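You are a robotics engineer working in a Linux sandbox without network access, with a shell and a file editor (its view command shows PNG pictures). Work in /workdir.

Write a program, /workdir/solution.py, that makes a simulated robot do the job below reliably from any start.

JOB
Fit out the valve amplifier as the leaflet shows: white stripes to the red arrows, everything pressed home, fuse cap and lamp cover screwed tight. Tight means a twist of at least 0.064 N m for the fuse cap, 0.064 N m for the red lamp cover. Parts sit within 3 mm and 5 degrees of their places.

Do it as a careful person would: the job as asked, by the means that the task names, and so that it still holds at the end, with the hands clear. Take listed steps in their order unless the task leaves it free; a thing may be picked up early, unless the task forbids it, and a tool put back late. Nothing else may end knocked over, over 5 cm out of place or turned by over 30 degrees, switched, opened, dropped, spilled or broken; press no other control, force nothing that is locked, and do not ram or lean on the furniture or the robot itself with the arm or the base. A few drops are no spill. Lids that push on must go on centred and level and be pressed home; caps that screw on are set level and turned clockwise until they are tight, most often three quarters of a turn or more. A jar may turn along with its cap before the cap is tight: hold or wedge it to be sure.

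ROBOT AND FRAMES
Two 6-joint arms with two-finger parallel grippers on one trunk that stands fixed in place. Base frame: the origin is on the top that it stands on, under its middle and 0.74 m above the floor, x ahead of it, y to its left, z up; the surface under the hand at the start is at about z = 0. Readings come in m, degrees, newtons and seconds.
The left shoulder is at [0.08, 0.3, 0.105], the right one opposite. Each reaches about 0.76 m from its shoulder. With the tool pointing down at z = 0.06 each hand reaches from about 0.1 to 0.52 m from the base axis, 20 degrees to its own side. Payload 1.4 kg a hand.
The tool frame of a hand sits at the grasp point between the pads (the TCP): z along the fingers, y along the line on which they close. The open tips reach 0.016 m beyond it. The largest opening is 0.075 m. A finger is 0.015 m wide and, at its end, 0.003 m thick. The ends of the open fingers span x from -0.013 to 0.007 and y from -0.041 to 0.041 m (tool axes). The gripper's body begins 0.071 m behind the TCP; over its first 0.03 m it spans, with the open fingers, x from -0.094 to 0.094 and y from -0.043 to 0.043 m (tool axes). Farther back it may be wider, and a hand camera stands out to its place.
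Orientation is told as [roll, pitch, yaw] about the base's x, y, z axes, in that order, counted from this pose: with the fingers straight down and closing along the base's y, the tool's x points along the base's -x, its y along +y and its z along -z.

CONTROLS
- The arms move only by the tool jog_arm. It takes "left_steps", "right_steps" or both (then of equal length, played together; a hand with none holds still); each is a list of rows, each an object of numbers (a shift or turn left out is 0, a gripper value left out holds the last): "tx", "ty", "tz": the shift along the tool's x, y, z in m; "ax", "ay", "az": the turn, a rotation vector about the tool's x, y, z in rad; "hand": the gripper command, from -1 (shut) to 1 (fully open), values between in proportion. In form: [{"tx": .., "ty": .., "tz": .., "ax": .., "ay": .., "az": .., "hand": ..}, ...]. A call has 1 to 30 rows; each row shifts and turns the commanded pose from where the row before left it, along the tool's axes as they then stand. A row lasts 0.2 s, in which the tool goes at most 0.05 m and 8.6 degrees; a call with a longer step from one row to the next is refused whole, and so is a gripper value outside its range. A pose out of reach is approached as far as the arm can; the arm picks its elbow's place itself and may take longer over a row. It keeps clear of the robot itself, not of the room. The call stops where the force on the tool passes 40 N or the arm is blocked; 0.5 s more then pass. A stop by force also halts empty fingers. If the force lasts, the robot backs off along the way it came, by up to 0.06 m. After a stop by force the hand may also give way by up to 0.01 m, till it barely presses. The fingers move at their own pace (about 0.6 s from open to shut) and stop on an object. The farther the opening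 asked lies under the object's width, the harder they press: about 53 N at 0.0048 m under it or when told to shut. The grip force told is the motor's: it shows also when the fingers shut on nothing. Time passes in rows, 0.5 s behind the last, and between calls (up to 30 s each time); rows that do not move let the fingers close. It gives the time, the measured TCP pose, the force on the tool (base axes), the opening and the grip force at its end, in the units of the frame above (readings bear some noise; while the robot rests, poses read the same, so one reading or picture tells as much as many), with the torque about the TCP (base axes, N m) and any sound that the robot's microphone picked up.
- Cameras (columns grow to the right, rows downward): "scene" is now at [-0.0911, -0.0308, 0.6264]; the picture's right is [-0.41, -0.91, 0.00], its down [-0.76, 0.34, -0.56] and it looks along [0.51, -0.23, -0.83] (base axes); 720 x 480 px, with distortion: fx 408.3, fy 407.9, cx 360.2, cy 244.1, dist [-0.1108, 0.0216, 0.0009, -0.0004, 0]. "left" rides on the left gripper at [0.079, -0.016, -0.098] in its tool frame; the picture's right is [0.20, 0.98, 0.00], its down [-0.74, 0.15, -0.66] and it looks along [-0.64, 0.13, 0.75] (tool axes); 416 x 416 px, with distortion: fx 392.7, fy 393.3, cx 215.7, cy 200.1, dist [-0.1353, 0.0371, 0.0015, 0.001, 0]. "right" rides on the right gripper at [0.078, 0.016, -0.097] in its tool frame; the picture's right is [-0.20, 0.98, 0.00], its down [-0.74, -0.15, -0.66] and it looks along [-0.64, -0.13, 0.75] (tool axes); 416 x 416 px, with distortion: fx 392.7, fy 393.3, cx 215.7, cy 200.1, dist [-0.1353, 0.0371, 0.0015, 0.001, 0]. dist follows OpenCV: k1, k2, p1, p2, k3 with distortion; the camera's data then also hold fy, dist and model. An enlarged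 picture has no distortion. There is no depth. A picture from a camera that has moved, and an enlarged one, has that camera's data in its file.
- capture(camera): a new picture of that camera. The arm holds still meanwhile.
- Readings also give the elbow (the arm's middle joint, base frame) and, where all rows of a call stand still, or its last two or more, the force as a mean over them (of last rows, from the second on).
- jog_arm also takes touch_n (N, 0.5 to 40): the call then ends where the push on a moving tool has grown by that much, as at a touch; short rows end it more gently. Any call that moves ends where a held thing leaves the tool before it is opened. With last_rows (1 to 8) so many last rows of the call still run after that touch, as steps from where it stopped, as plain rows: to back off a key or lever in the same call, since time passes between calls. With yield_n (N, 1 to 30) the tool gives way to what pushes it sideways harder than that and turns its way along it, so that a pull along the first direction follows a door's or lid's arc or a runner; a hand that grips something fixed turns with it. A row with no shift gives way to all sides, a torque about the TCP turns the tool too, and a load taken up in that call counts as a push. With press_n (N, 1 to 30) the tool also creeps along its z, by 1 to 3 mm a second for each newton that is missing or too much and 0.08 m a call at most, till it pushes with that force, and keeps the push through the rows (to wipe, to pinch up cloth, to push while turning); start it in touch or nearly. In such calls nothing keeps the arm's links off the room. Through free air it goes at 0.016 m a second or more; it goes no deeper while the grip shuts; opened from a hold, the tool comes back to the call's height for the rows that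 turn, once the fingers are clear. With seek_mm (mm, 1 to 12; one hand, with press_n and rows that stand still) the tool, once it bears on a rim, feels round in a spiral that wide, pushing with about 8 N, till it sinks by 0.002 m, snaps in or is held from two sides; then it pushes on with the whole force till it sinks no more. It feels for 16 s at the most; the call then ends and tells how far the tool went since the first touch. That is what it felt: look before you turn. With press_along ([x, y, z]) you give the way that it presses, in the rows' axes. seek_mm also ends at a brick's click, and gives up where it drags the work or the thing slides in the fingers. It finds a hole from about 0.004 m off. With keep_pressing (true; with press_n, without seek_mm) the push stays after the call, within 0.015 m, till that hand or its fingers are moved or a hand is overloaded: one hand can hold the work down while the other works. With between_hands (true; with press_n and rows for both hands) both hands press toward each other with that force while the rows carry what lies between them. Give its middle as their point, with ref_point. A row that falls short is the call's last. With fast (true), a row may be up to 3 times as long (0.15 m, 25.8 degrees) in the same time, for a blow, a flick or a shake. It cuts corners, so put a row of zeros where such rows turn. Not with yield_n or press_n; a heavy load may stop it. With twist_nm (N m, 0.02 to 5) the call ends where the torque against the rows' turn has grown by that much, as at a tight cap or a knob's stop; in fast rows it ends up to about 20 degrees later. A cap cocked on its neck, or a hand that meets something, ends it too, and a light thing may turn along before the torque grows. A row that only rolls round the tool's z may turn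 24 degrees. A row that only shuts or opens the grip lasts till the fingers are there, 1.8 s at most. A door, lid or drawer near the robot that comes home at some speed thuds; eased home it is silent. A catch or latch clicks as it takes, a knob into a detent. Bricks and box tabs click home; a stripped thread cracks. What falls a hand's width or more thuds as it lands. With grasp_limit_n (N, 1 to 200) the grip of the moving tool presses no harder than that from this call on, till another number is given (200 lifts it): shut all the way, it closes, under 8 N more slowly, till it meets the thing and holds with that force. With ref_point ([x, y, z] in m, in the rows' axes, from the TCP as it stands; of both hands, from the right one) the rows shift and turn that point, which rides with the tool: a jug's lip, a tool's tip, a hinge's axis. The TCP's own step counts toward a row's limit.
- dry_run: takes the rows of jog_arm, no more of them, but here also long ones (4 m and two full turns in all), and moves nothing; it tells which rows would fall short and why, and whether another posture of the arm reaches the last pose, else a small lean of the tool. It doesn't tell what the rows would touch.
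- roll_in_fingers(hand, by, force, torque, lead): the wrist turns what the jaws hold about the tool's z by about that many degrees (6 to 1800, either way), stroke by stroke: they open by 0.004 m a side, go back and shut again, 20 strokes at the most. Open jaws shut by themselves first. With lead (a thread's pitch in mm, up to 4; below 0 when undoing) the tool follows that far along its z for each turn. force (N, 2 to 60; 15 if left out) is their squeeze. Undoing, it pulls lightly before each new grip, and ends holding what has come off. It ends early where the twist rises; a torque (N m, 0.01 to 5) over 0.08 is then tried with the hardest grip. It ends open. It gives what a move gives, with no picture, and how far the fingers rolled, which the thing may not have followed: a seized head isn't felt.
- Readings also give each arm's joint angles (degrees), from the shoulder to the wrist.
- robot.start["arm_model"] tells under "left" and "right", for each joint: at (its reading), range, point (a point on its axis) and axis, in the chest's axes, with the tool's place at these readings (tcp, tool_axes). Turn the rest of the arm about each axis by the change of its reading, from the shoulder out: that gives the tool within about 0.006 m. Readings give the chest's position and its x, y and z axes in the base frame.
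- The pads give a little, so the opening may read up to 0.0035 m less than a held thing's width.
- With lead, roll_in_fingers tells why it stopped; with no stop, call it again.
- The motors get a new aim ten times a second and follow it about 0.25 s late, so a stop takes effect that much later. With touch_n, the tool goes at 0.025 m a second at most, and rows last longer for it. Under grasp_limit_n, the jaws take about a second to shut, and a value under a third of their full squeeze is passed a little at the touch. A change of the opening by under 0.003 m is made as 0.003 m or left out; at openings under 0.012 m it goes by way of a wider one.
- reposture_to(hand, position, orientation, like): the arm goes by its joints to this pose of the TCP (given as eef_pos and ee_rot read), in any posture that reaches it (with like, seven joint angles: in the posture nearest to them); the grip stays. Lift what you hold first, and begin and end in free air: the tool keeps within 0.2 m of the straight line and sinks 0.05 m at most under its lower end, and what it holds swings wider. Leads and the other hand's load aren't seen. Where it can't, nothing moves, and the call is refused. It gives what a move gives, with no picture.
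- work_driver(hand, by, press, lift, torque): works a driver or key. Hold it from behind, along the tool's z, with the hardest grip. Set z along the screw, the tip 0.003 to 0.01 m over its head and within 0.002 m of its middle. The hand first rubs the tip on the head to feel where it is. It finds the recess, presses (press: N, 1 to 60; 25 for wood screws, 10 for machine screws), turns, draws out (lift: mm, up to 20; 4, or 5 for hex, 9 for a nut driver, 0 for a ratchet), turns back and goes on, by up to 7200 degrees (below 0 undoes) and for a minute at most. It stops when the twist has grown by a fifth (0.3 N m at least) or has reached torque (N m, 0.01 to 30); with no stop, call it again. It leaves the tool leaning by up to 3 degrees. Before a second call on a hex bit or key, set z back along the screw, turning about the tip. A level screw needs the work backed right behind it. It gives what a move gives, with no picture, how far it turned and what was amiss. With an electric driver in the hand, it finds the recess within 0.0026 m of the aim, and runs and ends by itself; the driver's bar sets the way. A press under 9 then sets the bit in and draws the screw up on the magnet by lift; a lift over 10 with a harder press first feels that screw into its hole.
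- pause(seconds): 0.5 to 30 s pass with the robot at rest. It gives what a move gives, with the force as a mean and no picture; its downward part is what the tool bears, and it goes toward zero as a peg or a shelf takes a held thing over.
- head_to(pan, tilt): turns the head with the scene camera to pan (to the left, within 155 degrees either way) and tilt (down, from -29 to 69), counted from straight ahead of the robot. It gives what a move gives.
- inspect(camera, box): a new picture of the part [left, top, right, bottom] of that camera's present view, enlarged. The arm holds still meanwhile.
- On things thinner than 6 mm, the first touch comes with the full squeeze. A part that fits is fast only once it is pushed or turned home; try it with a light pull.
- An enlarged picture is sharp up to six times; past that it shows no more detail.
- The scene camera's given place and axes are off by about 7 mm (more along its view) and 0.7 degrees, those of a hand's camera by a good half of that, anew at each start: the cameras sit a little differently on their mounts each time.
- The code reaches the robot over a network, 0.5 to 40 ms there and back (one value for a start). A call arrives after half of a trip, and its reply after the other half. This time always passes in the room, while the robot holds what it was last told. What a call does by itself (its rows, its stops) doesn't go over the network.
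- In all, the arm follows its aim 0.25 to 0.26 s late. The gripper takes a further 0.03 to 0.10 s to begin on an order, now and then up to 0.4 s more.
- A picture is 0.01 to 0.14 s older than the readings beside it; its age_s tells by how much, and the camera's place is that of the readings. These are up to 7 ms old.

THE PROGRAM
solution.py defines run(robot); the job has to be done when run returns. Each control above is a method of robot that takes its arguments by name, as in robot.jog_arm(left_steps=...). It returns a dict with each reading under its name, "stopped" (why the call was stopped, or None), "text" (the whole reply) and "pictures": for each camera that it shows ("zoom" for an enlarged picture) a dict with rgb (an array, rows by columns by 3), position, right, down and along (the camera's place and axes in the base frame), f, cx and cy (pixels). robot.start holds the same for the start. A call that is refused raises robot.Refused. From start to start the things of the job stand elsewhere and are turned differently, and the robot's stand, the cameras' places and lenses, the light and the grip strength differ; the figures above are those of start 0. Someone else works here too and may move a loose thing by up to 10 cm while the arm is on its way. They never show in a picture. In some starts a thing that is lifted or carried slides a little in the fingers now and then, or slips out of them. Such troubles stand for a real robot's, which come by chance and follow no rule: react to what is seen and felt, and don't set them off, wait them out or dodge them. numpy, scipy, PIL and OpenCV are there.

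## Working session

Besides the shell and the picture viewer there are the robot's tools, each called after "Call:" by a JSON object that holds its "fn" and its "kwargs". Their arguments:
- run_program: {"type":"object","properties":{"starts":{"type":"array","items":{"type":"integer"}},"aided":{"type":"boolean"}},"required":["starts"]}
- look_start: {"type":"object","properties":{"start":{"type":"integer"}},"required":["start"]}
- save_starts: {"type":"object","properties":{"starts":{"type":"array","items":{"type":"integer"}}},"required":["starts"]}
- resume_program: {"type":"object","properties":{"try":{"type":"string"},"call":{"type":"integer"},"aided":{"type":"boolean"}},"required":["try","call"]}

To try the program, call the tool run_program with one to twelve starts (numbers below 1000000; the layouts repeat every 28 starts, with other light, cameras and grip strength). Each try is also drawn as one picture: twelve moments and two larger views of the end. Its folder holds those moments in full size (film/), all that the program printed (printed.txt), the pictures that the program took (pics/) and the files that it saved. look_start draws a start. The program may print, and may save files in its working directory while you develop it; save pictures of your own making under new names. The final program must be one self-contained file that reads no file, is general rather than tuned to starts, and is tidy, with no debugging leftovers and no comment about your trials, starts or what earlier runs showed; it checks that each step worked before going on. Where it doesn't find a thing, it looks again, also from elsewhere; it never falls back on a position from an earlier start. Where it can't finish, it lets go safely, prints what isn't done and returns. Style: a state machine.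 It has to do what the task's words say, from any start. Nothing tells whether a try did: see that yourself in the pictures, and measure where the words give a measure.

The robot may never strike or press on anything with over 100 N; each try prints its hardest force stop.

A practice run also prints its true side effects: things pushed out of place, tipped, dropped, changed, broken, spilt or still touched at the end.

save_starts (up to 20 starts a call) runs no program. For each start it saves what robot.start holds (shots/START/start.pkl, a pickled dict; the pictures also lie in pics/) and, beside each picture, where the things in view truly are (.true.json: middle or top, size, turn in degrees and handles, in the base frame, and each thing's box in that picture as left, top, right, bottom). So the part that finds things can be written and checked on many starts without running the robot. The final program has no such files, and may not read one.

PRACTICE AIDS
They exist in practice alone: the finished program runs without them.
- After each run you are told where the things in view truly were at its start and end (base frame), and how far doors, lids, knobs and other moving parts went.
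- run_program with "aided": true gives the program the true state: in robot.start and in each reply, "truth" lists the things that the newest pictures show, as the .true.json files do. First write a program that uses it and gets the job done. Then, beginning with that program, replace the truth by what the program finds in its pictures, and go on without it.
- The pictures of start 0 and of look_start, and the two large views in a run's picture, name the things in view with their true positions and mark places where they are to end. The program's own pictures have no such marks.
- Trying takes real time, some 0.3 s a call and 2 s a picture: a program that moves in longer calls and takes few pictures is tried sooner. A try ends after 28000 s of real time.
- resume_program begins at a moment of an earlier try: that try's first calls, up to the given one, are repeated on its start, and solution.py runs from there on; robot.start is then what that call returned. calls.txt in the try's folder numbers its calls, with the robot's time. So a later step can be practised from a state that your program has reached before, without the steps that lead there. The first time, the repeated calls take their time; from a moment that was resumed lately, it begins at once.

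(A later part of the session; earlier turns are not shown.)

```bash
cd /workdir; cat src/85_hands.py
```

```text
# ----------------------------------------------------------------------------
# Taking parts, putting them down and fitting them
# ----------------------------------------------------------------------------

SCREWING_SQUEEZE, TIGHT_TWIST, THREAD_ANGLE = 40.0, 0.17, 3.1 * 360 * DEG
LIGHT_PUSH, PUSHES_IN_HAND, PUSHES_ON_TOP = 2.0, (9, 18, 23), (18, 25, 30, 34)
TRIES_ASIDE = (0.0, 0.0, 0.6, -0.6, 0.0)


class Hands:
    """The work of the hand that holds a part."""

    def __init__(self, rig, bench, arms, eyes):
        self.rig, self.bench, self.arms, self.eyes = rig, bench, arms, eyes
        self.opening, self.width = FULL_OPENING, 0.0

    def settle_at(self, tool, speed=0.06, tolerance=0.002):
        """Glides to a pose; where the arm comes to rest too far off it, it draws back a little and comes again, better aimed."""
        rig, side, aside = self.rig, self.arms.side, 0 * UP
        lead, back = rig.lead_toward(side, tool), 0.008 * unit(rig.tool(side)[:3, 3] - tool[:3, 3])
        rig.glide(side, tool, speed, lead)
        for _ in range(3):
            miss = rig.tool(side)[:3, 3] - tool[:3, 3]
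            aside = np.clip(aside - miss / 2, -0.004, 0.004)
            joints = joints_for(side, shifted(tool, aside + np.outer((1, 1, 0.4, 0), back)))
            if np.linalg.norm(miss) < tolerance or np.isnan(joints).any():
                return
            rig.jog(side, joints + np.outer((0, 0, 1, 1), lead))

    def come_to(self, pick):
        """Brings the open hand from just short of a hold into it."""
        rig, side = self.rig, pick.side
        self.opening = pick.opening
        if abs(rig.aim[side] - pick.opening) > 0.002:
            rig.set_fingers(side, pick.opening)
        rig.glide(side, shifted(pick.tool, 0.7 * pick.way))
        self.settle_at(pick.tool)

    def take(self, part, pick):
        rig, arms, side = self.rig, self.arms, pick.side
        self.come_to(pick)
        rig.set_fingers(side, 0.0)
        grip, height = pinched(part.kind, inverse(rig.tool(side)) @ part.frame)
        self.width = rig.width(side)
        narrowest = 2 * part.kind.radius_at(height + np.array([-0.006, 0.006])).min() - 0.0037
        if not max(narrowest, 0.6 * part.kind.radius) < self.width < pick.opening - 0.003:
            raise Mistaken(f"the fingers did not close on the {part.kind.name}")
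        arms.held, arms.grip, part.handled, rig.heard = part, grip, True, ""

    def holds(self):
        return self.arms.held is not None and self.rig.width(self.arms.side) > 0.6 * self.width

    def make_sure_of_hold(self):
        if not self.holds():
            raise Trouble(f"the {self.arms.held.kind.name} has slipped out of the fingers")

    def foot(self):
        return apply(self.rig.tool(self.arms.side), self.arms.grip[:3, 3])

    def push(self, force):
        return self.rig.push(self.arms.side, self.arms.grip[:3, 3], force)

    def lift(self, straight):
        """Draws the part straight up by so much, or else takes the best way into the clear; it is let go if it is stuck."""
        rig, side, part, start = self.rig, self.arms.side, self.arms.held, self.foot()[2]
        tool = rig.tool(side)
        way = straight * UP if straight else way_off(rig.calibration, self.arms.router(side, self.width), tool, HOVER)[0]
        rig.glide(side, shifted(tool, way), 0.06)
        if self.foot()[2] < start + straight - 0.012 and self.push(-PUSHES_IN_HAND[-1]) < start + 0.006:
            self.arms.follow()
            self.let_go()
            raise Stuck(f"the {part.kind.name} is stuck")
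        self.arms.follow()
        self.make_sure_of_hold()
        part.seat = None

    def let_go(self):
        rig, arms, part = self.rig, self.arms, self.arms.held
        rig.ease(arms.side)
        rig.set_fingers(arms.side, self.opening)
        arms.held = None
        self.back_off(part)

    def back_off(self, part):
        rig, side = self.rig, self.arms.side
        tool = rig.tool(side)
        way, _ = way_from(rig.calibration, self.bench, part, side, self.opening, tool)
        rig.glide(side, shifted(tool, way))

    def put_back(self, pick):
        """Returns what the hand holds to where it was taken."""
        if np.linalg.norm(self.rig.tool(pick.side)[:3, 3] - pick.tool[:3, 3]) > 0.05:
            self.arms.travel(pick.side, joints_for(pick.side, shifted(pick.tool, pick.way)))
        self.settle_at(pick.tool, 0.04, 0.004)
        self.arms.follow()
        self.let_go()

    def lookouts(self, place, frame):
        """Tool poses from which to aim at a place: right over it, or first drawn back if the part would hide it."""
        arms, calibration = self.arms, self.rig.calibration
        over = shifted(frame, place.lift * UP) @ inverse(arms.grip)
        if isinstance(place, (Hole, Seat)) and over[2, 0] > 0.45:
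            tools = shifted(over, np.array([[0.0], [0.02]]) * UP - (0.026 + arms.held.kind.radius) * unit(over[:3, 0] * (1, 1, 0)))
            yield from tools[room_for(calibration, arms.router(arms.side, self.width), tools) > 0.005][:1]
        yield over

    def aim(self, place, frame, level=None):
        """Looks at the held part and its place; returns the pose in which it is to end there."""
        bench, part, foot = self.bench, self.arms.held, frame[:3, 3]
        self.make_sure_of_hold()
        if isinstance(place, Rest):
            sight = self.eyes.look_in_hand(level=level)
            if isinstance(place, Hole):
                self.eyes.find_rack(sight, 0.002 if level is None else 0.004)
                self.arms.follow()
                foot = bench.hole_near(foot)
        else:
            post = np.array([*foot[:2], DECK_Z])
            sight = self.eyes.look_in_hand(post + 0.01 * np.vstack([circle(4), 2.5 * UP]), level)
            if place.holder:
                foot = foot + self.eyes.find_holder(sight, place.holder, post) - post
        keyed = isinstance(place, Seat) and part.kind.stripe
        return along_axis(frame[:3, 2], foot, (frame if keyed else part.frame)[:3, 0])

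    def line_up(self, place, frame):
        """Moves the part until it shows right over its place; returns the pose in which it is to end."""
        rig, arms = self.rig, self.arms
        for _ in range(3):
            frame = self.aim(place, frame)
            column = shifted(frame @ inverse(arms.grip), np.linspace(place.lift, 0, 4)[:, None] * UP)
            step = step_between(rig.tool(arms.side), column[0])
            room = room_for(rig.calibration, empty_hand(arms.side, self.width, self.bench.obstacles([arms.held])), column)
            if room.min() < -0.0015 or np.linalg.norm(step[3:]) > 30 * DEG:
                raise Trouble(f"the {arms.held.kind.name} sits too differently in the fingers")
            if np.linalg.norm(step[:3]) < 0.005 and np.linalg.norm(step[3:]) < 5 * DEG:
                break
            rig.glide(arms.side, column[0], lead=rig.lead_toward(arms.side, column[0]))
        return frame

    def tool_at(self, frame, height):
        """The tool's pose with the part over its own, and its foot so high."""
        return shifted(frame, (height - frame[2, 3]) * UP) @ inverse(self.arms.grip)

    def lower_in(self, place, frame):
        """Lowers the part past each ledge from a hover just over it, stirring it where it is held up; returns whether it is down.

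        What goes over something is always stirred on the last ledge, as that is too low to be told by the height alone.
        """
        rig, arms = self.rig, self.arms
        for ledge, floor in zip(place.ledges, [*np.add(place.ledges[1:], 0.004), frame[2, 3]]):
            descent = Descent(rig, arms.side, arms.grip[:3, 3], self.tool_at(frame, ledge + 0.004))
            descent.hover_at(descent.target, place.play / 2)
            height, past = descent.feel_down(ledge, floor), max(ledge - 0.005, floor + 0.002)
            for anyway in (ledge == place.ledges[-1] < place.rim, False):
                if (anyway or height > past) and not rig.latches():
                    height = self.stir(frame, height, 0.001 + 3 * place.play)
            if height > past or rig.latches():
                return rig.latches() != 0
        return True

    def stir(self, frame, height, radius):
        """Draws the foot to and fro through its place in ever new directions, under a light push; returns how high it then is."""
        side, foot, middle = self.arms.side, self.arms.grip[:3, 3], self.tool_at(frame, height)
        ways = np.repeat(circle(16)[7 * np.arange(9) % 16], 3, axis=0) * np.resize([0.4, 1, 1], 27)[:, None]
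        self.rig.jog(side, [bent(side, joints_for(side, shifted(middle, radius * way)), foot, LIGHT_PUSH * (0.5 * way - 1.5 * UP))
                            for way in [*ways, 0 * UP]])
        return self.push(4 * LIGHT_PUSH)

    def slanted(self, place, frame, way, tilt, along, height):
        """The tool's pose with the part leaning by a share of the slant, and its foot so far along a way and so high."""
        turn = Rotation.from_rotvec(tilt * np.copysign(place.slant, place.slide) * np.cross(UP, way)).as_matrix()
        return pose(turn @ frame[:3, :3], np.append(frame[:2, 3], height) + along * way) @ inverse(self.arms.grip)

    def slides(self, place, frame):
        """The ways along which the arm has room to slide the part in; best are those in the arm's own plane."""
        arms, reach = self.arms, abs(place.slide)
        across = link_frames(arms.side, joints_for(arms.side, self.tool_at(frame, place.rim)))[0][:3, 1]
        router = empty_hand(arms.side, self.width, self.bench.obstacles([arms.held]))
        for line in (np.cross(UP, across), across) if reach else ():
            ways = [way for way in (line, -line) if room_for(self.rig.calibration, router, np.array(
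                [self.slanted(place, frame, way, 1, along, place.rim + up) for along, up in ((-reach, 0.015), (reach / 2, -0.003))])).min() > 0.002]
            if ways:
                return ways
        return []

    def slide_in(self, place, frame, way):
        """Draws the leaning part over the rim until its edge catches in the hole, and rights it; returns whether it is in."""
        rig, side, foot, reach = self.rig, self.arms.side, self.arms.grip[:3, 3], abs(place.slide)

        def posture(tilt, along, height, force=0 * UP):
            return bent(side, joints_for(side, self.slanted(place, frame, way, tilt, along * reach, height)), foot, force)

        top = place.rim + 0.003 + 1.5 * reach * np.sin(place.slant)
        rig.jog(side, [posture(0, 0, top + 0.003), posture(0.5, -0.5, top + 0.005)])
        descent = Descent(rig, side, foot, self.slanted(place, frame, way, 1, -reach, top))
        descent.hover_at(descent.target, reach / 3)
        rig.jog(side, descent.lead + [posture(1, -1, (top + place.rim) / 2), posture(1, -1, place.rim - 0.001),
                                      posture(1, -1, place.rim - 0.001, -LIGHT_PUSH / 2 * UP)])
        touch = min(self.foot()[2], place.rim + 0.002) - 0.001
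        drawing = [posture(1, 1.4 * share - 1, touch, LIGHT_PUSH * (share * way - UP)) for share in (0.25, 0.5, 0.75, 1)]
        righting = [posture(tilt, 0.4, touch - 0.002 * (1 - tilt), LIGHT_PUSH * (way - UP)) for tilt in (0.8, 0.6, 0.4, 0.2, 0, 0)]
        rig.jog(side, descent.lead * (1, 0, 0, 0, 1, 1) + (drawing + righting))
        height = self.push(2 * LIGHT_PUSH)
        if height > max(touch - 0.0028, place.rim - 0.005):
            return False
        rig.glide(side, shifted(rig.tool(side), min(frame[2, 3] - height - 0.001, -0.002) * UP), 0.025)
        return self.foot()[2] < max(touch - 0.0055, frame[2, 3] + 0.003)

    def touch_rim(self, place, frame):
        """Sets the part down on the rim beside the hole, to learn how high its foot is; returns whether it has met the rim."""
        rig, side = self.rig, self.arms.side
        beside_hole = shifted(frame, 2 * place.slide * unit(rig.tool(side)[:3, 1] * (1, 1, 0)))
        descent = Descent(rig, side, self.arms.grip[:3, 3], self.tool_at(beside_hole, place.rim + 0.008))
        descent.hover_at(descent.target, 0.001)
        return descent.feel_down(place.rim, place.rim - 0.011) > place.rim - 0.008

    def feed_in(self, place, frame):
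        """Gets the part into its place in light touches, with a new look after each miss; returns its pose there."""
        self.rig.heard = ""
        for attempt, aside in enumerate(TRIES_ASIDE):
            ways = self.slides(place, frame)
            if ways:
                way = ways[attempt % len(ways)]
                is_down = self.slide_in(place, shifted(frame, aside * place.slide * np.cross(UP, ways[0])), way)
            else:
                is_down = self.lower_in(place, frame)
            if is_down and (isinstance(place, Hole) or np.linalg.norm((self.foot() - frame[:3, 3])[:2]) < 0.007):
                return frame
            on_rim = self.foot()[2] > place.rim - 0.004
            if not on_rim and ways:
                self.lift(place.rim + 0.012 - self.foot()[2])
                on_rim = self.touch_rim(place, frame)
            if not on_rim:
                self.lift(place.rim + 0.012 - self.foot()[2])
            frame = self.aim(place, frame, place.rim if on_rim else None)
        raise Trouble(f"the {self.arms.held.kind.name} does not go in")

    def put_down(self, rest, frame):
        arms, part = self.arms, self.arms.held
        if isinstance(rest, Hole):
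            frame = self.feed_in(rest, self.line_up(rest, frame))
        else:
            try:
                frame = self.line_up(rest, frame)
            except Mistaken:
                part.handled = part.oriented = False
            self.settle_at(shifted(frame, -0.0015 * UP) @ inverse(arms.grip), 0.04, 0.004)
        self.make_sure_of_hold()
        arms.follow()
        part.move_to(frame[:3, 3], frame[:3, 2])
        part.examined = part.handled and frame[2, 2] > 0.99
        self.let_go()

    def press_home(self, seat):
        """Pushes the part till it snaps in, as hard as fingers and wrist allow; or lightly to its level, if it does not snap."""
        rig, arms = self.rig, self.arms
        if seat.snaps:
            for force in np.unique(np.minimum(PUSHES_IN_HAND, rig.most_push(arms.side, arms.grip[:3, 3]))):
                if not rig.latches():
                    self.push(force)
            if rig.latches() < 0:
                raise Trouble(f"the {seat.kind.name} has loosened what is under it")
        elif not any(self.foot()[2] < seat.level + 0.002 or self.push(force) < seat.level + 0.003 for force in (5, 10)):
            raise Trouble(f"the {seat.kind.name} does not go home")

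    def insert(self, seat, frame):
        part = self.arms.held
        frame = self.line_up(seat, frame)
        if part.kind.stripe and not part.stripe_seen:
            raise Trouble(f"the stripe of the {part.kind.name} does not show")
        frame = self.feed_in(seat, frame)
        part.seat = seat
        self.press_home(seat)
        part.frame = frame
        self.let_go()
        part.frame = shifted(frame, -seat.drop * UP)

    def press_on_top(self, part, pick):
        """Pushes a part that is in its seat with the fingertips, ever harder, till it snaps."""
        rig, side, tips = self.rig, pick.side, TIP_Z * UP
        rig.heard, self.opening, above = "", pick.opening, shifted(pick.tool, 0.006 * UP)
        rig.glide(side, shifted(above, 0.007 * UP))
        descent = Descent(rig, side, tips, above)
        descent.hover_at(above, 0.001)
        descent.sink(0.009)
        is_there = rig.push(side, tips, 9) > part.point(part.kind.length)[2] - 0.007
        for force in PUSHES_ON_TOP:
            if is_there and rig.latches() < 1:
                rig.push(side, tips, force)
        rig.ease(side)
        rig.glide(side, shifted(rig.tool(side), 0.008 * UP))
        self.back_off(part)
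        if not is_there:
            raise Mistaken(f"no {part.kind.name} is under the fingertips")

    def twist_after(self, side, postures):
        """Turns what the fingers hold; returns the torque that this takes, which is endless where they skid round it."""
        try:
            self.rig.jog(side, postures, fast=True)
        except Trouble:
            if "left the tool" in str(self.rig.reply["stopped"]):
                return np.inf
            raise
        return self.rig.twist(side)

    def screw_tight(self, part, pick, arc):
        """Turns a cap clockwise in strokes along an arc of tool poses, till its thread is used up and it is tight twice running.

        The twist that counts as tight is the one asked for and the friction of the wrist on top.
        """
        rig, side = self.rig, pick.side
        ahead, back = joints_for(side, shifted(arc, -0.003 * UP)), joints_for(side, arc)
        self.come_to(pick)
        turned, twists, stretches = 0.0, [], np.array_split(np.arange(len(arc))[::-2][::-1], 1 + len(arc) // 12)
        while turned < 2 * THREAD_ANGLE:
            rig.set_fingers(side, 0.0, SCREWING_SQUEEZE)
            if rig.width(side) < 0.0135:
                raise Mistaken(f"no {part.kind.name} is between the fingers")
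            twists.append(max([self.twist_after(side, ahead[rows]) for rows in stretches]))
            turned += (len(arc) - 1) * ARC_STEP
            rig.set_fingers(side, pick.opening)
            if turned > THREAD_ANGLE and min(twists[-2:]) > TIGHT_TWIST:
                return self.back_off(part)
            rig.jog(side, np.concatenate([back[::-3], back[[0, 0]]]), fast=True)
        raise Trouble(f"the {part.kind.name} does not get tight")
```

```bash
cd /workdir; cat src/80_eyes.py
```

```text
# ----------------------------------------------------------------------------
# Moving the arms about, and looking
# ----------------------------------------------------------------------------

class Arms:
    """Moves one arm at a time among all that is known, with the other one parked."""

    def __init__(self, rig, bench):
        self.rig, self.bench = rig, bench
        self.side, self.held, self.grip = "right", None, None
        self.unexplored = [box(bench.chassis, (-0.2, -0.6, -0.1), (0.5, 0.6, 0.11))]

    def router(self, side, opening):
        on_tool, other = hand_spheres(side, opening), other_side(side)
        if self.held and side == self.side:
            spheres = self.held.spheres()
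            on_tool = np.vstack([on_tool, np.column_stack([apply(self.grip, spheres[:, :3]), spheres[:, 3]])])
        return Router(side, self.bench.obstacles([self.held]) + self.unexplored + idle_arm(other, self.rig.joints(other)), on_tool)

    def move(self, side, goal, opening=None, tries=3):
        router = self.router(side, min(self.rig.width(side), opening or FULL_OPENING))
        rows = router.rows(router.route(self.rig.joints(side), goal))
        self.rig.calibration.local[side] = 0.0
        try:
            self.rig.jog(side, rows, opening, fast=True)
        except Astray:
            if tries == 1:
                raise
            self.move(side, goal, opening, tries - 1)

    def park(self, side):
        if sweep(self.rig.joints(side), PARK) > 1:
            self.move(side, PARK)

    def park_both(self):
        for side in (self.side, other_side(self.side)):
            self.park(side)

    def can_reach(self, goal):
        try:
            self.router(self.side, self.rig.width(self.side)).route(self.rig.joints(self.side), goal)
        except Trouble:
            return False
        return True

    def travel(self, side, goal, opening=None):
        self.park(other_side(side))
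        self.side = side
        self.move(side, goal, opening)

    def follow(self):
        """Brings the held part's pose up to date; returns the tool's."""
        tool = self.rig.tool(self.side)
        self.held.frame = tool @ self.grip
        return tool

    def views(self, side, point, distances):
        """Postures in which the hand's camera looks at a point from clear air, and its poses there."""
        swing, slope, roll, distance = (grid.ravel() for grid in np.meshgrid(
            heading(circle(18)), np.array([5, 20, 35, 48]) * DEG, heading(circle(18)), distances))
        turns = axis_turn(2, swing) @ axis_turn(1, slope) @ axis_turn(2, roll) @ TOOL_DOWN
        cameras = pose(turns, point + distance[:, None] * (0.12 * turns[..., 1] - turns[..., 2]))
        joints = joints_for(side, cameras @ inverse(self.rig.calibration.mount(side)))
        good = np.flatnonzero(joint_margin(joints) > 6 * DEG)
        router = self.router(side, self.rig.width(side)) if self.held else empty_hand(side, FULL_OPENING, self.bench.obstacles() + self.unexplored)
        good = good[router.gaps(joints[good]) > 0.025]
        return joints[good], cameras[good]


class Eyes:
    """Keeps the bench and the calibration up to date from pictures."""

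    def __init__(self, rig, bench, arms):
        self.rig, self.bench, self.arms = rig, bench, arms
        self.gains = {camera: np.ones(3) for camera in rig.lenses}
        self.unseen = np.zeros((0, 3))

    def screens(self, camera, without=(), fixtures=None):
        rig, solids = self.rig, list(self.bench.fixtures() if fixtures is None else fixtures)
        solids += [solid for part in self.bench.parts if part.sure and part not in without for solid in part.solids()]
        solids += [solid for side in SIDES for solid in arm_solids(side, rig.joints(side))[:1 if side == camera else None]]
        fingers = [corners for side in SIDES for corners in finger_corners(rig.tool(side), rig.width(side))]
        return Screens([solid.corners() for solid in solids] + fingers)

    def sight(self, picture, without=(), fixtures=None):
        screens = self.screens(picture.camera, without, fixtures)
        gains = white_balance(picture, self.bench.chassis, screens)
        if gains is not None:
            self.gains[picture.camera] = gains
        return Sight(picture, self.gains[picture.camera], screens)

    def register(self, picture, reach):
        """Takes in the marks of the chassis that a picture shows; returns how many."""
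        return self.rig.calibration.take_in(picture, self.screens(picture.camera), reach)

    # Calibrating

    def calibrate(self):
        rig, bench = self.rig, self.bench
        rig.turn_head(bench.chassis[:3, 3])
        corners = apply(bench.chassis, [(x, y, DECK_Z) for x in (-0.09, 0.09) for y in (-0.17, 0.17)])
        if not self.register(rig.look_closely("scene", corners), 0.025):
            raise Trouble("the chassis does not show clearly")
        for side in SIDES:
            bench.move_chassis(rig.calibration.chassis)
            self.calibrate_arm(side)
        rig.calibration.fix_chassis()
        bench.move_chassis(rig.calibration.chassis)

    def calibrate_arm(self, side):
        """Looks at the chassis in postures that differ as much as they can."""
        rig, used, pictures, good = self.rig, [], [], 0
        for y in (0.1, -0.1, 0.05, -0.05, 0.0, 0.1, -0.1, 0.05, -0.05):
            joints, cameras = self.arms.views(side, apply(self.bench.chassis, (0, y + 0.03 * SIDES[side], DECK_Z)), (0.22, 0.28, 0.36))
            if len(joints) and good < 5:
                novelty = np.min([np.minimum(abs(joints - before)[:, 3:], 50 * DEG).sum(1) for before in used], 0) if used else 0
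                best = np.argmin(8 * cameras[:, 2, 3] + 4 * cameras[:, 2, 2] + sweep(joints, rig.joints(side)) / 10 - novelty / (30 * DEG))
                used.append(joints[best])
                self.arms.travel(side, joints[best], FULL_OPENING)
                pictures.append(rig.look(side))
                good += self.register(pictures[-1], 0.025) > 0
        self.arms.park(side)
        rig.calibration.take_in_fingertips(pictures + [rig.look(side)], rig.width(side))
        if good < 2:
            raise Trouble(f"the {side} hand's camera does not find the chassis")

    # Finding parts

    def survey(self):
        """Goes over the whole mat with the head's camera."""
        rig, bench, wide, tiles = self.rig, self.bench, [], []
        for y in (-0.39, -0.165, 0.51, 0.285, 0.06):
            wide.append(rig.turn_head(apply(bench.chassis, (0, y, 0))))
            for x in (-0.23, 0, 0.24):
                tile = rig.look_closely("scene", apply(bench.chassis, [(x + u, y + v, 0.02) for u in (-0.12, 0.12) for v in (-0.113, 0.113)]), 0.05)
                if tile:
                    self.register(tile, 0.012)
                    tiles.append(tile)
        rig.calibration.head_moved()
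        for picture in wide + tiles:
            rig.calibration.locate(picture)
        sights = [self.sight(picture, fixtures=bench.fixtures()[:-4]) for picture in wide + tiles]
        bench.rack = fit_outline(sights, bench.rack, board_outline(RACK_HALF, RACK_TOP), "wood")
        bench.tray = fit_outline(sights, bench.tray, board_outline(TRAY_HALF, TRAY_TOP), "wood")
        bench.leaflet = fit_outline(sights, bench.leaflet, leaflet_outline, "pale")
        sights, screens = sights[len(wide):], self.screens("scene")
        for sight in sights:
            sight.screens = screens
        self.find_rack(max(sights, key=lambda sight: len(rack_holes(sight, bench.rack)[0])), 0.02)
        self.arms.unexplored, self.unseen = [], bench.ground_cells()
        self.take_stock(sights)

    def take_stock(self, sights):
        """Adds the missing parts that show to the bench, in the place of doubtful ones, and strikes off the ground that was seen."""
        bench = self.bench
        bench.parts = [part for part in bench.parts if part.sure or not any(sight.sees(part.middle) for sight in sights)]
        fuse = find_fuse(sights, bench) if bench.missing(FUSE) else None
        bench.parts += [fuse] if fuse else []
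        kinds = KINDS
        while kinds:
            found = [part for part in find_parts(sights, bench, [kind for kind in kinds if bench.missing(kind) > 0])
                     if not any(overlap(part, other) or overlap(other, part) for other in bench.parts)]
            bench.parts += found
            kinds = [kind for kind in KINDS if any(part.kind is kind and part.sure for part in found)]
        ranked = sorted(bench.parts, key=lambda part: -part.quality - part.fitted)
        bench.parts = [part for kind in KINDS for part in [part for part in ranked if part.kind is kind][:kind.count]]
        for sight in sights:
            pixels = sight.picture.project(self.unseen)
            bare = (sight.share(pixels, COLOURS.index("ground")) > 0.6) | (sight.picture.camera != "scene")
            self.unseen = self.unseen[~(bare & sight.picture.holds(pixels, 25) & sight.sees(self.unseen))]

    def review(self, picture, chosen=None):
        """Measures the loose parts that a hand's picture shows whole, gives up those that are gone, and takes in new ones."""
        sight = self.sight(picture)
        for part in self.bench.loose():
            sight.screens = self.screens(picture.camera, [part])
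            whole = sight.sees(part.corners() + 0.002 * UP).mean() > 0.8 and picture.scale_at(part.middle) < 0.0009
            if part is chosen or whole and not part.examined and not part.in_rack:
                met = refit(sight, self.bench, part)
                part.quality = max(met, part.quality)
                if met < DOUBTFUL * part.kind.least:
                    self.give_up(part)
        if chosen in self.bench.parts:
            self.bench.parts = [part for part in self.bench.parts if part is chosen or part.handled or not overlap(chosen, part)]
        sight.screens = self.screens(picture.camera)
        self.take_stock([sight])

    def give_up(self, part):
        """Strikes a part off the bench and marks the ground round it to be searched."""
        self.bench.parts.remove(part)
        self.bench.has_lost |= part.handled and beside(self.bench.deck, DECK_HALF, part.middle) < 0.03
        cells = self.bench.ground_cells()
        far = np.linalg.norm((self.unseen - part.middle)[:, :2], axis=1) >= 0.13
        self.unseen = np.vstack([self.unseen[far], cells[np.linalg.norm((cells - part.middle)[:, :2], axis=1) < 0.13]])

    def search(self):
        """Looks with a hand's camera at the likeliest ground not yet seen; returns whether there was any."""
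        rig, bench = self.rig, self.bench
        sure = [solid for part in bench.parts if part.sure for solid in part.solids()]
        while len(self.unseen):
            weights = bench.chance_of_parts(self.unseen) * (gaps(sure, self.unseen[:, None], 0.006, floor=False) > 0)
            for part in bench.parts:
                weights += (not part.sure) * 5 * (np.linalg.norm(self.unseen - part.middle, axis=1) < 0.025)
            apart = np.linalg.norm(self.unseen[:, None] - self.unseen, axis=-1)
            centre = np.argmax((apart < 0.07) @ weights)
            if weights[apart[centre] < 0.07].sum() < 2:
                break
            target, near, choices = self.unseen[centre], apart[centre] < 0.16, []
            screens = Screens([solid.corners() for solid in bench.fixtures() + sure])
            for side in SIDES:
                joints, cameras = self.arms.views(side, target, (0.24, 0.32))
                effort = sweep(joints, rig.joints(side)) / 60 + 0.1 * (side != self.arms.side)
                for index in np.argsort(effort + cameras[:, 2, 2])[:120:2]:
                    pixels = rig.lenses[side].project(self.unseen[near], cameras[index])
                    shows = rig.lenses[side].holds(pixels, 30) & (pixels[:, 1] < 280) & ~screens.hide(cameras[index, :3, 3], self.unseen[near])
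                    choices.append((weights[near] @ shows * np.exp(-effort[index]), side, joints[index]))
            gain, side, joints = max(choices, key=lambda choice: choice[0], default=(0, None, None))
            if gain > 1:
                self.arms.travel(side, joints, FULL_OPENING)
                picture = rig.look(side)
                self.register(picture, 0.008)
                self.review(picture)
                self.unseen = self.unseen[np.linalg.norm(self.unseen - target, axis=1) > 0.02]
                return True
            self.unseen = self.unseen[apart[centre] > 0.04]
        return False

    # Looking at the rack

    def find_rack(self, sight, doubt):
        """Measures the rack, which may be off by so much; returns whether enough of its holes show."""
        holes, pixels = rack_holes(sight, self.bench.rack)
        rack = self.rig.calibration.take_in_rack(sight.picture, self.bench.rack, holes, pixels, doubt) if len(holes) > 1 else None
        if rack is not None:
            self.bench.move_rack(rack)
        return rack is not None

    def look_at_rack(self, posture):
        """Measures the rack from above, past the held part, with the arm near to the posture in which it is to work there."""
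        rig, arms, side = self.rig, self.arms, self.arms.side
        holes = apply(self.bench.rack, np.insert(RACK_HOLES, 2, RACK_TOP + 0.002, axis=1))
        joints, cameras = arms.views(side, holes.mean(0), (0.24, 0.3))
        mount = rig.calibration.mount(side)
        points = apply(mount @ inverse(cameras), (holes[:, None] + 0.014 * circle(4)).reshape(-1, 3))
        hand = Screens(finger_corners(pose(), rig.width(side)) + [Part(arms.held.kind, arms.grip).corners()])
        lens, screens = rig.lenses[side], Screens([solid.corners() for solid in self.bench.obstacles([arms.held])])
        shows = lens.holds(lens.project(points, mount), 4) & ~hand.hide(mount[:3, 3], points)
        shows = shows.reshape(len(joints), -1, 4).all(-1)
        costs = abs(joints - posture) @ (3, 1, 1, 1, 2, 1) / (30 * DEG)
        near = np.argsort(costs - shows.sum(1))[:30]
        counts = [np.sum(shows[index] & ~screens.hide(cameras[index, :3, 3], holes)) for index in near]
        for index in near[np.argsort(costs[near] - 5 * np.sqrt(counts))][:9:4]:
            if arms.can_reach(joints[index]):
                arms.travel(side, joints[index])
                arms.follow()
                if self.find_rack(self.sight(self.look_with_hand()), 0.008):
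                    return

    # Looking at one part

    def look_with_hand(self):
        picture = self.rig.look(self.arms.side)
        self.register(picture, 0.008)
        return picture

    def look_at(self, part):
        """A sight of a part through the hand's camera, enlarged if the part is small."""
        sight = self.sight(self.look_with_hand(), [part])
        picture = self.rig.look_closely(self.arms.side, part.corners(), 0.018) if part.kind.length < 0.05 else None
        return self.sight(picture, [part]) if picture else sight

    def view(self, part):
        """Brings a hand's camera to a clear view of a part's side, and of its end if that tells which way round it is."""
        rig, choices = self.rig, []
        screens, slant = Screens([solid.corners() for solid in self.bench.obstacles([part])]), 0.6 if part.kind is SHIELD else 0.0
        for side, distances in itertools.product(SIDES, ((0.2, 0.26), (0.33, 0.4))):
            joints, cameras = self.arms.views(side, part.middle, distances)
            facing = unit(cameras[:, :3, 3] - part.middle) @ part.frame[:3, 2]
            costs = sweep(joints, rig.joints(side)) / 15 + (side != self.arms.side) + 4 * np.maximum(abs(abs(facing) - slant), 0.3 - slant / 3)
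            for index in np.argsort(costs)[:40]:
                upper_arm = Screens([idle_arm(side, joints[index])[0].corners()])
                hidden = np.any([some.hide(cameras[index, :3, 3], part.corners() + 0.002 * UP) for some in (screens, upper_arm)], 0).mean()
                choices.append((costs[index] + 10 * hidden + 15 * distances[0], side, joints[index]))
        if choices:
            _, side, joints = sorted(choices, key=lambda choice: choice[0])[min(7 * part.setbacks, len(choices) - 1)]
            self.arms.travel(side, joints, FULL_OPENING)

    def examine(self, part):
        self.view(part)
        self.review(self.look_with_hand(), part)
        if part not in self.bench.parts:
            raise Trouble(f"no {part.kind.name} shows where it was expected")
        part.examined = True

    def check(self, part):
        """Measures a part once more from just short of the hold on it."""
        bench, sight = self.bench, self.look_at(part)
        if part.in_rack:
            self.find_rack(sight, 0.005)
        met = refit(sight, bench, part, 0.002)
        if met < DOUBTFUL * part.kind.least and not part.seat and sight.sees(part.corners() + 0.002 * UP).mean() > 0.45:
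            part.examined = False
            raise Trouble(f"the {part.kind.name} does not show from above the hold")
        foot, axis = bench.rested(part)
        if met > part.kind.least and not part.seat:
            part.frame = self.rig.calibration.take_in_level(sight.picture, part.middle, foot[2] + axis[2] * part.kind.length / 2) @ part.frame

    def look_in_hand(self, target=None, level=None):
        """Measures how the part sits between the fingers, with its foot on the level if that is known.

        Returns the sight, which also takes in the target.
        """
        arms, rig, part = self.arms, self.rig, self.arms.held
        arms.follow()
        picture = self.look_with_hand()
        tool = arms.follow()
        if part.kind.length < 0.05:
            picture = rig.look_closely(arms.side, np.vstack([part.corners()] + ([] if target is None else [target])), 0.008) or picture
        sight = self.sight(picture, [part])
        if fit_held(sight, part, tool) < 0.5 * part.kind.least:
            raise Mistaken(f"what the fingers hold does not look like the {part.kind.name}")
        if level is not None:
            ray = part.frame[:3, 3] - sight.eye
            part.frame = shifted(part.frame, ray * np.clip((level - part.frame[2, 3]) / ray[2], -0.015, 0.015))
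        if part.kind.stripe:
            find_stripe(sight, part)
        arms.grip = inverse(tool) @ part.frame
        sight.screens = self.screens(arms.side, fixtures=[])
        return sight

    def find_holder(self, sight, kind, place):
        """Where the foot of a holder on the deck shows."""
        frame, met = fit_edges(sight, kind, pose(place=place), place, 0.0018 * np.eye(6)[:2])
        return frame[:3, 3] if met > DOUBTFUL * kind.least else place

    def find_seated(self, part):
        """A part in its seat as the hand's camera shows it from close by, or None where no such part shows."""
        sight = self.look_at(part)
        moves, starts = np.diag([0.001, 0.001, 0.0015, 1.5 * DEG, 1.5 * DEG, 0]), np.vstack([2 * circle(4), -1.5 * UP, 2.5 * UP])
        frame, met = fit_near(sight, part.kind, part.frame, part.frame[:3, 3], moves, starts @ np.eye(3, 6))
        seen = Part(part.kind, frame)
        if part.kind.stripe:
            find_stripe(sight, seen)
        return seen if met > 0.85 * part.kind.least else None
```

```bash
cd /workdir; cat src/20_calibration.py
```

```text
# ----------------------------------------------------------------------------
# Pictures, and the calibration of arms and cameras against the chassis
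# ----------------------------------------------------------------------------

DECK_Z, SOCKET_Z = 0.0555, 0.059
FRONT_SOCKETS = [(-0.002, y) for y in (0.136, 0.074, 0.012, -0.062, -0.124)]
BACK_SOCKETS = [(0.062, y) for y in (0.096, 0.034, -0.032)]
SHAFTS = [(-0.0635, y) for y in (0.150, 0.098, 0.046, -0.006)]
PIN_HOLES = [(0.00875 * np.cos(a), 0.00875 * np.sin(a)) for a in np.arange(22.5, 360, 45) * DEG]
DIAL_DOTS = [(0.017 * np.cos(a), 0.017 * np.sin(a)) for a in np.arange(-120, 121, 30) * DEG]
FINGERTIP = np.array([(5.6, 0.16, 15.2), (-4.7, 0.16, 15.2), (-31.7, 0.16, -12), (5.6, 7.4, -12), (5.6, 2.7, 15.2)]) * MM


class Picture:
    """A picture with its lens and the best known pose of its camera."""

    def __init__(self, camera, data):
        self.camera, self.rgb = camera, np.asarray(data["rgb"])
        self.size = np.array(self.rgb.shape[1::-1])
        self.focal = np.array([data["f"], data.get("fy", data["f"])])
        self.centre = np.array([data["cx"], data["cy"]])
        self.distortion = np.asarray(data.get("dist", np.zeros(5)), float)
        left, _, right = np.linalg.svd(np.column_stack([data["right"], data["down"], data["along"]]))
        self.told = pose(left @ right, data["position"])
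        self.frame = self.told

    def project(self, points, frame=None):
        """Pixels of points; far outside of the picture for points that the camera cannot see."""
        frame = self.frame if frame is None else frame
        local = (np.asarray(points) - frame[:3, 3]) @ frame[:3, :3]
        depth = np.maximum(local[..., 2], 1e-4)
        x, y = local[..., 0] / depth, local[..., 1] / depth
        square = x * x + y * y
        if self.distortion.any():
            k1, k2, p1, p2 = self.distortion[:4]
            gain = 1 + np.minimum(square, 2.5) * (k1 + k2 * np.minimum(square, 2.5))
            x, y = (x * gain + 2 * p1 * x * y + p2 * (square + 2 * x * x),
                    y * gain + 2 * p2 * x * y + p1 * (square + 2 * y * y))
        pixels = np.stack([x, y], -1) * self.focal + self.centre
        return np.where(((local[..., 2] > 0.01) & (square < 3))[..., None], pixels, -1e4)

    def rays(self, pixels):
        lens = np.array([[self.focal[0], 0, self.centre[0]], [0, self.focal[1], self.centre[1]], [0, 0, 1]])
        flat = cv2.undistortPointsIter(np.reshape(pixels, (-1, 1, 2)).astype(float), lens, self.distortion,
                                       None, None, (cv2.TERM_CRITERIA_COUNT, 20, 0))[:, 0]
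        return np.column_stack([flat, np.ones(len(flat))]) @ self.frame[:3, :3].T

    def on_level(self, pixels, z):
        rays = self.rays(pixels)
        return self.frame[:3, 3] + rays * (z - self.frame[2, 3]) / rays[:, 2:]

    def holds(self, pixels, border=1):
        return np.all((pixels >= border) & (pixels <= self.size - 1 - border), -1)

    def scale_at(self, point):
        """Metres for each pixel at that point."""
        return np.linalg.norm(point - self.frame[:3, 3], axis=-1) / self.focal[0]


def sample(image, pixels):
    """Image values at an array of pixels, interpolated."""
    flat = pixels.reshape(-1, 2).astype(np.float32)
    width = 1024
    padded = np.pad(flat, ((0, width - len(flat) % width), (0, 0))).reshape(-1, width, 2)
    values = cv2.remap(image, padded, None, cv2.INTER_LINEAR, borderMode=cv2.BORDER_REPLICATE)
    return values.reshape((-1,) + image.shape[2:])[:len(flat)].reshape(pixels.shape[:-1] + image.shape[2:])


def level_grid(x_range, y_range, z, step):
    x, y = np.meshgrid(np.arange(*x_range, step), np.arange(*y_range, step), indexing="ij")
    return np.stack([x, y, np.full(x.shape, z)], -1)


def peak_of(scores):
    """Best score and its place between the cells, or None where that lies on the border."""
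    i, j = np.unravel_index(np.argmax(scores), scores.shape)
    if not (0 < i < scores.shape[0] - 1 and 0 < j < scores.shape[1] - 1):
        return None
    place = []
    for k, (a, b, c) in ((i, scores[i - 1:i + 2, j]), (j, scores[i, j - 1:j + 2])):
        place.append(k + 0.5 * (a - c) / min(a - 2 * b + c, -1e-9))
    return scores[i, j], np.array(place)


def pattern(half, step, ground, discs):
    """A square drawing of discs, each given as x, y, radius and shade."""
    cells = np.arange(-round(half / step), round(half / step) + 1) * step
    drawing = np.full((len(cells), len(cells)), ground, np.float32)
    for x, y, radius, shade in discs:
        cover = np.clip((radius - np.hypot(cells[:, None] - x, cells - y)) / (1.5 * step) + 0.5, 0, 1)
        drawing += (cover * (shade - drawing)).astype(np.float32)
    return drawing


def find_pattern(picture, grey, frame, centre, drawing, step, reach, least):
    """The pixel at which a flat pattern shows that is expected round a point of the frame."""
    cells = np.arange(-(len(drawing) // 2 + round(reach / step)), len(drawing) // 2 + round(reach / step) + 1) * step
    grid = np.stack(np.broadcast_arrays(cells[:, None], cells, 0.0), -1) + centre
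    pixels = picture.project(apply(frame, grid))
    patch = sample(grey, pixels)
    found = peak_of(cv2.matchTemplate(patch, drawing, cv2.TM_CCOEFF_NORMED))
    if found is None or found[0] < least or patch.std() < 6:
        return None
    pixel = picture.project(apply(frame, centre + np.append(found[1] - round(reach / step), 0) * step))
    return pixel if picture.holds(pixel, 0.6 * step * len(drawing) / 2 / picture.scale_at(apply(frame, centre))) else None


def chassis_marks(picture, chassis, screens, reach=None):
    """Points of the chassis and their pixels: whole sockets and dials within a reach, else single holes and dots."""
    grey = picture.rgb.min(2).astype(np.float32)
    if reach:
        step = 0.0006
        socket = pattern(0.019, step, 0.5, [(0, 0, 0.0158, 1), (0, 0, 0.0042, 0), (-0.004, 0, 0.002, 0)]
                         + [(x, y, 0.0014, 0.1) for x, y in PIN_HOLES])
        dial = cv2.GaussianBlur(pattern(0.019, step, 0, [(x, y, 0.0014, 1) for x, y in DIAL_DOTS]), (0, 0), 1)
        wanted = [((x, y, SOCKET_Z), socket, 0.7) for x, y in FRONT_SOCKETS + BACK_SOCKETS]
        wanted += [((x, y, DECK_Z), dial, 0.45) for x, y in SHAFTS]
    else:
        step, reach = 0.0003, 0.0018
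        hole = cv2.GaussianBlur(pattern(0.0027, step, 1, [(0, 0, 0.0014, 0)]), (0, 0), 1)
        dot = cv2.GaussianBlur(pattern(0.003, step, 0, [(0, 0, 0.001, 1)]), (0, 0), 1.3)
        wanted = [((x + u, y + v, SOCKET_Z), hole, 0.8) for x, y in FRONT_SOCKETS + BACK_SOCKETS for u, v in PIN_HOLES]
        wanted += [((x + u, y + v, DECK_Z), dot, 0.8) for x, y in SHAFTS for u, v in DIAL_DOTS]
    points, pixels = [], []
    eye, places = picture.frame[:3, 3], apply(chassis, [centre for centre, _, _ in wanted]) + 0.002 * UP
    shows = (unit(eye - places)[:, 2] > 0.2) & picture.holds(picture.project(places), 0) & ~screens.hide(eye, places)
    for centre, drawing, least in itertools.compress(wanted, shows):
        pixel = find_pattern(picture, grey, chassis, np.array(centre), drawing, step, reach, least)
        if pixel is not None:
            points.append(centre)
            pixels.append(pixel)
    return np.reshape(points, (-1, 3)), np.reshape(pixels, (-1, 2))


class Calibration:
    """A Kalman filter over the chassis' pose, the cameras' mounts and the errors of the joints.

    Each camera also has a passing error that is forgotten as its joints move on, so that
    the latest look at the chassis counts most while the arm stays near that posture.
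    """

    PASSING = {"scene": np.array([3e-4] * 3 + [0.03 * DEG] * 3), "arm": np.array([0.1, 0.06, 0.06, 0.12, 0.14, 0.1]) * DEG}
    MOUNT_SPREAD = [0.003, 0.003, 0.008] + [0.35 * DEG] * 3

    def __init__(self, start):
        blocks = {"chassis": ([0, 0, 0], [0.02, 0.02, 0.05]), "rack": ([0, 0, 0], [0, 0, 0]),
                  "scene mount": ([0] * 6, [0.005, 0.005, 0.015] + [0.6 * DEG] * 3),
                  "scene passing": ([0] * 6, self.PASSING["scene"])}
        self.nominal_mount, self.joints, self.play, self.local = {}, {}, {}, dict.fromkeys(SIDES, 0.0)
        for side in SIDES:
            blocks[side + " mount"] = ([0] * 6, self.MOUNT_SPREAD)
            blocks[side + " zero"] = ([0] * 6, np.array([0.7, 0.7, 0.7, 1.5, 1.5, 2.5]) * DEG)
            blocks[side + " flex"] = (np.array([0, 0.03, 0.03, 0.3, 0.3, 0]) * DEG, np.array([0, 0.05, 0.05, 0.3, 0.3, 0]) * DEG)
            blocks[side + " play"] = (np.array([0.12, 0.03, 0.02, 0.02, 0.05, 0.04]) * DEG,
                                      np.array([0.06, 0.02, 0.02, 0.04, 0.05, 0.05]) * DEG)
            blocks[side + " sag"] = (np.array([0, 0, 0, 0.11, 0.15, 0]) * DEG, np.array([0, 0, 0, 0.1, 0.1, 0]) * DEG)
            blocks[side + " passing"] = ([0] * 6, self.PASSING["arm"])
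            tool = read_tool(start, side)
            self.nominal_mount[side] = inverse(tool) @ Picture(side, start["pictures"][side]).told
            self.joints[side], self.play[side] = joints_for(side, tool), np.zeros(6)
        ends = np.cumsum([len(mean) for mean, _ in blocks.values()])
        self.at = {name: np.arange(end - len(blocks[name][0]), end) for name, end in zip(blocks, ends)}
        self.state = np.concatenate([mean for mean, _ in blocks.values()]).astype(float)
        self.covariance = np.diag(np.concatenate([spread for _, spread in blocks.values()]) ** 2 + 1e-14)

    @property
    def chassis(self):
        return flat_pose(*self.state[self.at["chassis"]])

    def forget(self, block, kept, spread):
        index = self.at[block]
        self.state[index] *= kept
        gain = np.ones(len(self.state))
        gain[index] = kept
        self.covariance *= np.outer(gain, gain)
        self.covariance[index, index] += (1 - np.square(kept)) * np.square(spread)

    def place_chassis(self, x, y, yaw):
        self.forget("chassis", 0.0, [0.015, 0.015, 0.04])
        self.state[self.at["chassis"]] = x, y, yaw

    def head_moved(self):
        self.forget("scene passing", 0.0, self.PASSING["scene"])

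    def arm_moved(self, side, joints):
        change = joints - self.joints[side]
        self.joints[side] = joints
        self.play[side] = np.clip(self.play[side] - change / (0.15 * DEG), -1, 1)
        self.forget(side + " passing", np.exp(-abs(change) / (12 * DEG)), self.PASSING["arm"])

    def joint_errors(self, side, torques, state=None):
        state = self.state if state is None else state
        zero, flex, play, sag, passing = (state[self.at[f"{side} {name}"]] for name in ("zero", "flex", "play", "sag", "passing"))
        return zero + flex * torques + play * self.play[side] + sag * np.tanh(torques / 0.1) + passing + self.local[side]

    def true_joints(self, side, read):
        return read + self.joint_errors(side, gravity_torques(side, read))

    def read_joints(self, side, true):
        rough = true - self.joint_errors(side, gravity_torques(side, true))
        return true - self.joint_errors(side, gravity_torques(side, rough))

    def mount(self, side, state=None):
        state = self.state if state is None else state
        return self.nominal_mount[side] @ from_step(state[self.at[side + " mount"]])

    def camera_model(self, picture):
        """The camera's true pose as a function of the filter's state."""
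        side = picture.camera
        if side == "scene":
            return lambda state: picture.told @ from_step(state[self.at["scene mount"]] + state[self.at["scene passing"]])
        read = joints_for(side, picture.told @ inverse(self.nominal_mount[side]))
        torques = gravity_torques(side, read)
        return lambda state: tool_pose(side, read + self.joint_errors(side, torques, state)) @ self.mount(side, state)

    def locate(self, picture):
        picture.frame = self.camera_model(picture)(self.state)

    def fitted(self, picture, camera, points, pixels, noise):
        """State, covariance and pixel misses after taking in where points show; camera gives its pose among them for a state."""
        used = np.concatenate([index for name, index in self.at.items() if name.startswith((picture.camera, "chassis", "rack"))])
        state, weights = self.state.copy(), np.ones(len(points))
        for turn in range(4):
            frame = camera(state)
            if turn < 2:
                moves = np.zeros((6, len(state)))
                moves[:, used] = step_between(frame, np.array([camera(state + 1e-5 * e) for e in np.eye(len(state))[used]])).T / 1e-5
            expected, pixel_slopes = slopes(lambda step: picture.project(points, frame @ from_step(step)), np.zeros(6))
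            misses = np.linalg.norm(pixels - expected, axis=1)
            if turn:
                weights = 1 / (1 + (misses / (2.5 * noise)) ** 2) ** 2
            scale = (np.sqrt(weights) / noise)[:, None]
            rows, triangle = np.linalg.qr((pixel_slopes * scale[..., None]).reshape(-1, 6))
            measure = triangle @ moves
            gain = np.linalg.solve(measure @ self.covariance @ measure.T + np.eye(len(measure)), measure @ self.covariance).T
            state = self.state + gain @ (rows.T @ ((pixels - expected) * scale).ravel() + measure @ (state - self.state))
        covariance = self.covariance - gain @ measure @ self.covariance
        return state, (covariance + covariance.T) / 2, misses

    def take_in(self, picture, screens, reach=None):
        """Refines the calibration from a picture of the chassis; returns how many marks agree."""
        camera = self.camera_model(picture)

        def over_chassis(state):
            return inverse(flat_pose(*state[self.at["chassis"]])) @ camera(state)

        self.locate(picture)
        chassis, count = self.chassis, 0
        scale = picture.scale_at(chassis[:3, 3] + UP * DECK_Z)
        for search in ([reach, 0.004] if reach else []):
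            points, pixels = chassis_marks(picture, chassis, screens, search)
            if len(points) < 2:
                break
            state = self.fitted(picture, over_chassis, points, pixels, max(0.0008 / scale, 0.5))[0]
            picture.frame, chassis = camera(state), flat_pose(*state[self.at["chassis"]])
        points, pixels = chassis_marks(picture, chassis, screens)
        if len(points) >= 5:
            noise = max(0.00015 / scale, 0.35)
            state, covariance, misses = self.fitted(picture, over_chassis, points, pixels, noise)
            count = int(np.sum(misses < 2.5 * noise))
            if count >= max(5, 0.6 * len(points)):
                self.state, self.covariance = state, covariance
            else:
                count = 0
        self.locate(picture)
        return count

    def take_in_rack(self, picture, rack, holes, pixels, doubt):
        """Refines the calibration and the rack's pose, which may be off by the doubt, from its holes; None if they disagree."""
        camera, noise = self.camera_model(picture), max(0.0003 / picture.scale_at(rack[:3, 3]), 0.5)
        self.forget("rack", 0.0, [doubt, doubt, doubt / 0.15])
        self.forget(picture.camera + " passing", 0.9, 8 * self.PASSING["scene" if picture.camera == "scene" else "arm"])

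        def moved(state):
            return rack @ flat_pose(*state[self.at["rack"]])

        state, covariance, misses = self.fitted(picture, lambda state: inverse(moved(state)) @ camera(state), holes, pixels, noise)
        if np.median(misses) > 3 * noise:
            return None
        self.state, self.covariance = state, covariance
        self.locate(picture)
        return moved(state)

    def take_in_fingertips(self, pictures, opening):
        """Refines a hand camera's mount from the open fingers, which are dark in all of its pictures."""
        lens, side, half, reach = pictures[0], pictures[0].camera, 26, 14
        shade = np.minimum(np.max([picture.rgb.max(2) for picture in pictures], 0), 110).astype(np.float32)
        state, covariance = self.state, self.covariance
        for _ in range(2):
            tips, pixels = [], []
            for outline in ((FINGERTIP + (0, opening / 2, 0)) * (1, sign, 1) for sign in (-1, 1)):
                corners = lens.project(outline, self.mount(side, state))
                centre = np.round(corners[0] + (0, 15))
                drawing = np.full((8 * (2 * half + 1),) * 2, 255, np.uint8)
                cv2.fillPoly(drawing, [np.round(8 * (corners - centre + half) + 3.5).astype(np.int32)], 0)
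                drawing = cv2.resize(drawing, None, fx=1 / 8, fy=1 / 8, interpolation=cv2.INTER_AREA).astype(np.float32)
                patch = cv2.getRectSubPix(shade, (2 * (half + reach) + 1,) * 2, tuple(centre))
                found = peak_of(cv2.matchTemplate(patch, drawing, cv2.TM_CCOEFF_NORMED))
                if found and found[0] > 0.85:
                    tips.append(outline[0])
                    pixels.append(corners[0] + found[1][::-1] - reach)
            if len(tips) < 2:
                return False
            state, covariance, _ = self.fitted(lens, functools.partial(self.mount, side), np.array(tips), np.array(pixels), 0.6)
        self.state, self.covariance = state, covariance
        return True

    def take_in_level(self, picture, point, level):
        """Corrects an arm's height, till it moves elsewhere, by a point known to lie at a level; returns the change of its pose."""
        side, before = picture.camera, inverse(picture.frame)
        joints = self.true_joints(side, self.joints[side])
        raised = shifted(tool_pose(side, joints), 0.8 * np.clip(level - point[2], -0.007, 0.007) * UP)
        self.local[side] = self.local[side] + np.nan_to_num(joints_for(side, raised) - joints)
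        self.locate(picture)
        return picture.frame @ before

    def fix_chassis(self):
        """From now on the chassis is where it is now thought to be, and all else is told against it."""
        index = self.at["chassis"]
        shared = self.covariance[:, index]
        self.covariance = self.covariance - shared @ np.linalg.solve(shared[index], shared.T) + 1e-14 * np.eye(len(self.state))


def read_tool(reply, side):
    turn = Rotation.from_euler("xyz", reply[side + "_ee_rot"], degrees=True).as_matrix()
    return pose(turn @ TOOL_DOWN, reply[side + "_eef_pos"])


def find_chassis(picture):
    """The chassis' x, y and yaw from its eight white sockets in a wide picture, or None."""
    step = 0.003
    grid = level_grid((0.0, 0.8), (-0.8, 0.8), SOCKET_Z, step)
    pixels = picture.project(grid)
    grey = sample(picture.rgb.min(2).astype(np.float32), pixels) * picture.holds(pixels)
    socket = pattern(0.024, step, 0.5, [(0, 0, 0.0158, 1), (0, 0, 0.005, 0.4)])
    match = cv2.matchTemplate(np.pad(grey.astype(np.float32), len(socket) // 2), socket, cv2.TM_CCOEFF_NORMED)
    match = cv2.dilate(np.clip(np.nan_to_num(match), 0, 1), np.ones((2, 2))) ** 2
    best = (0.0, None)
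    for yaw in np.arange(-45, 45.1, 1.5) * DEG:
        offsets = np.round(np.array(FRONT_SOCKETS + BACK_SOCKETS) @ axis_turn(2, yaw)[:2, :2].T / step).astype(int)
        total = sum(np.roll(match, -offset, (0, 1)) for offset in offsets)
        cell = np.unravel_index(np.argmax(total), total.shape)
        best = max(best, (total[cell], (*grid[cell][:2], yaw)), key=lambda entry: entry[0])
    return best[1] if best[0] > 2.5 else None
```

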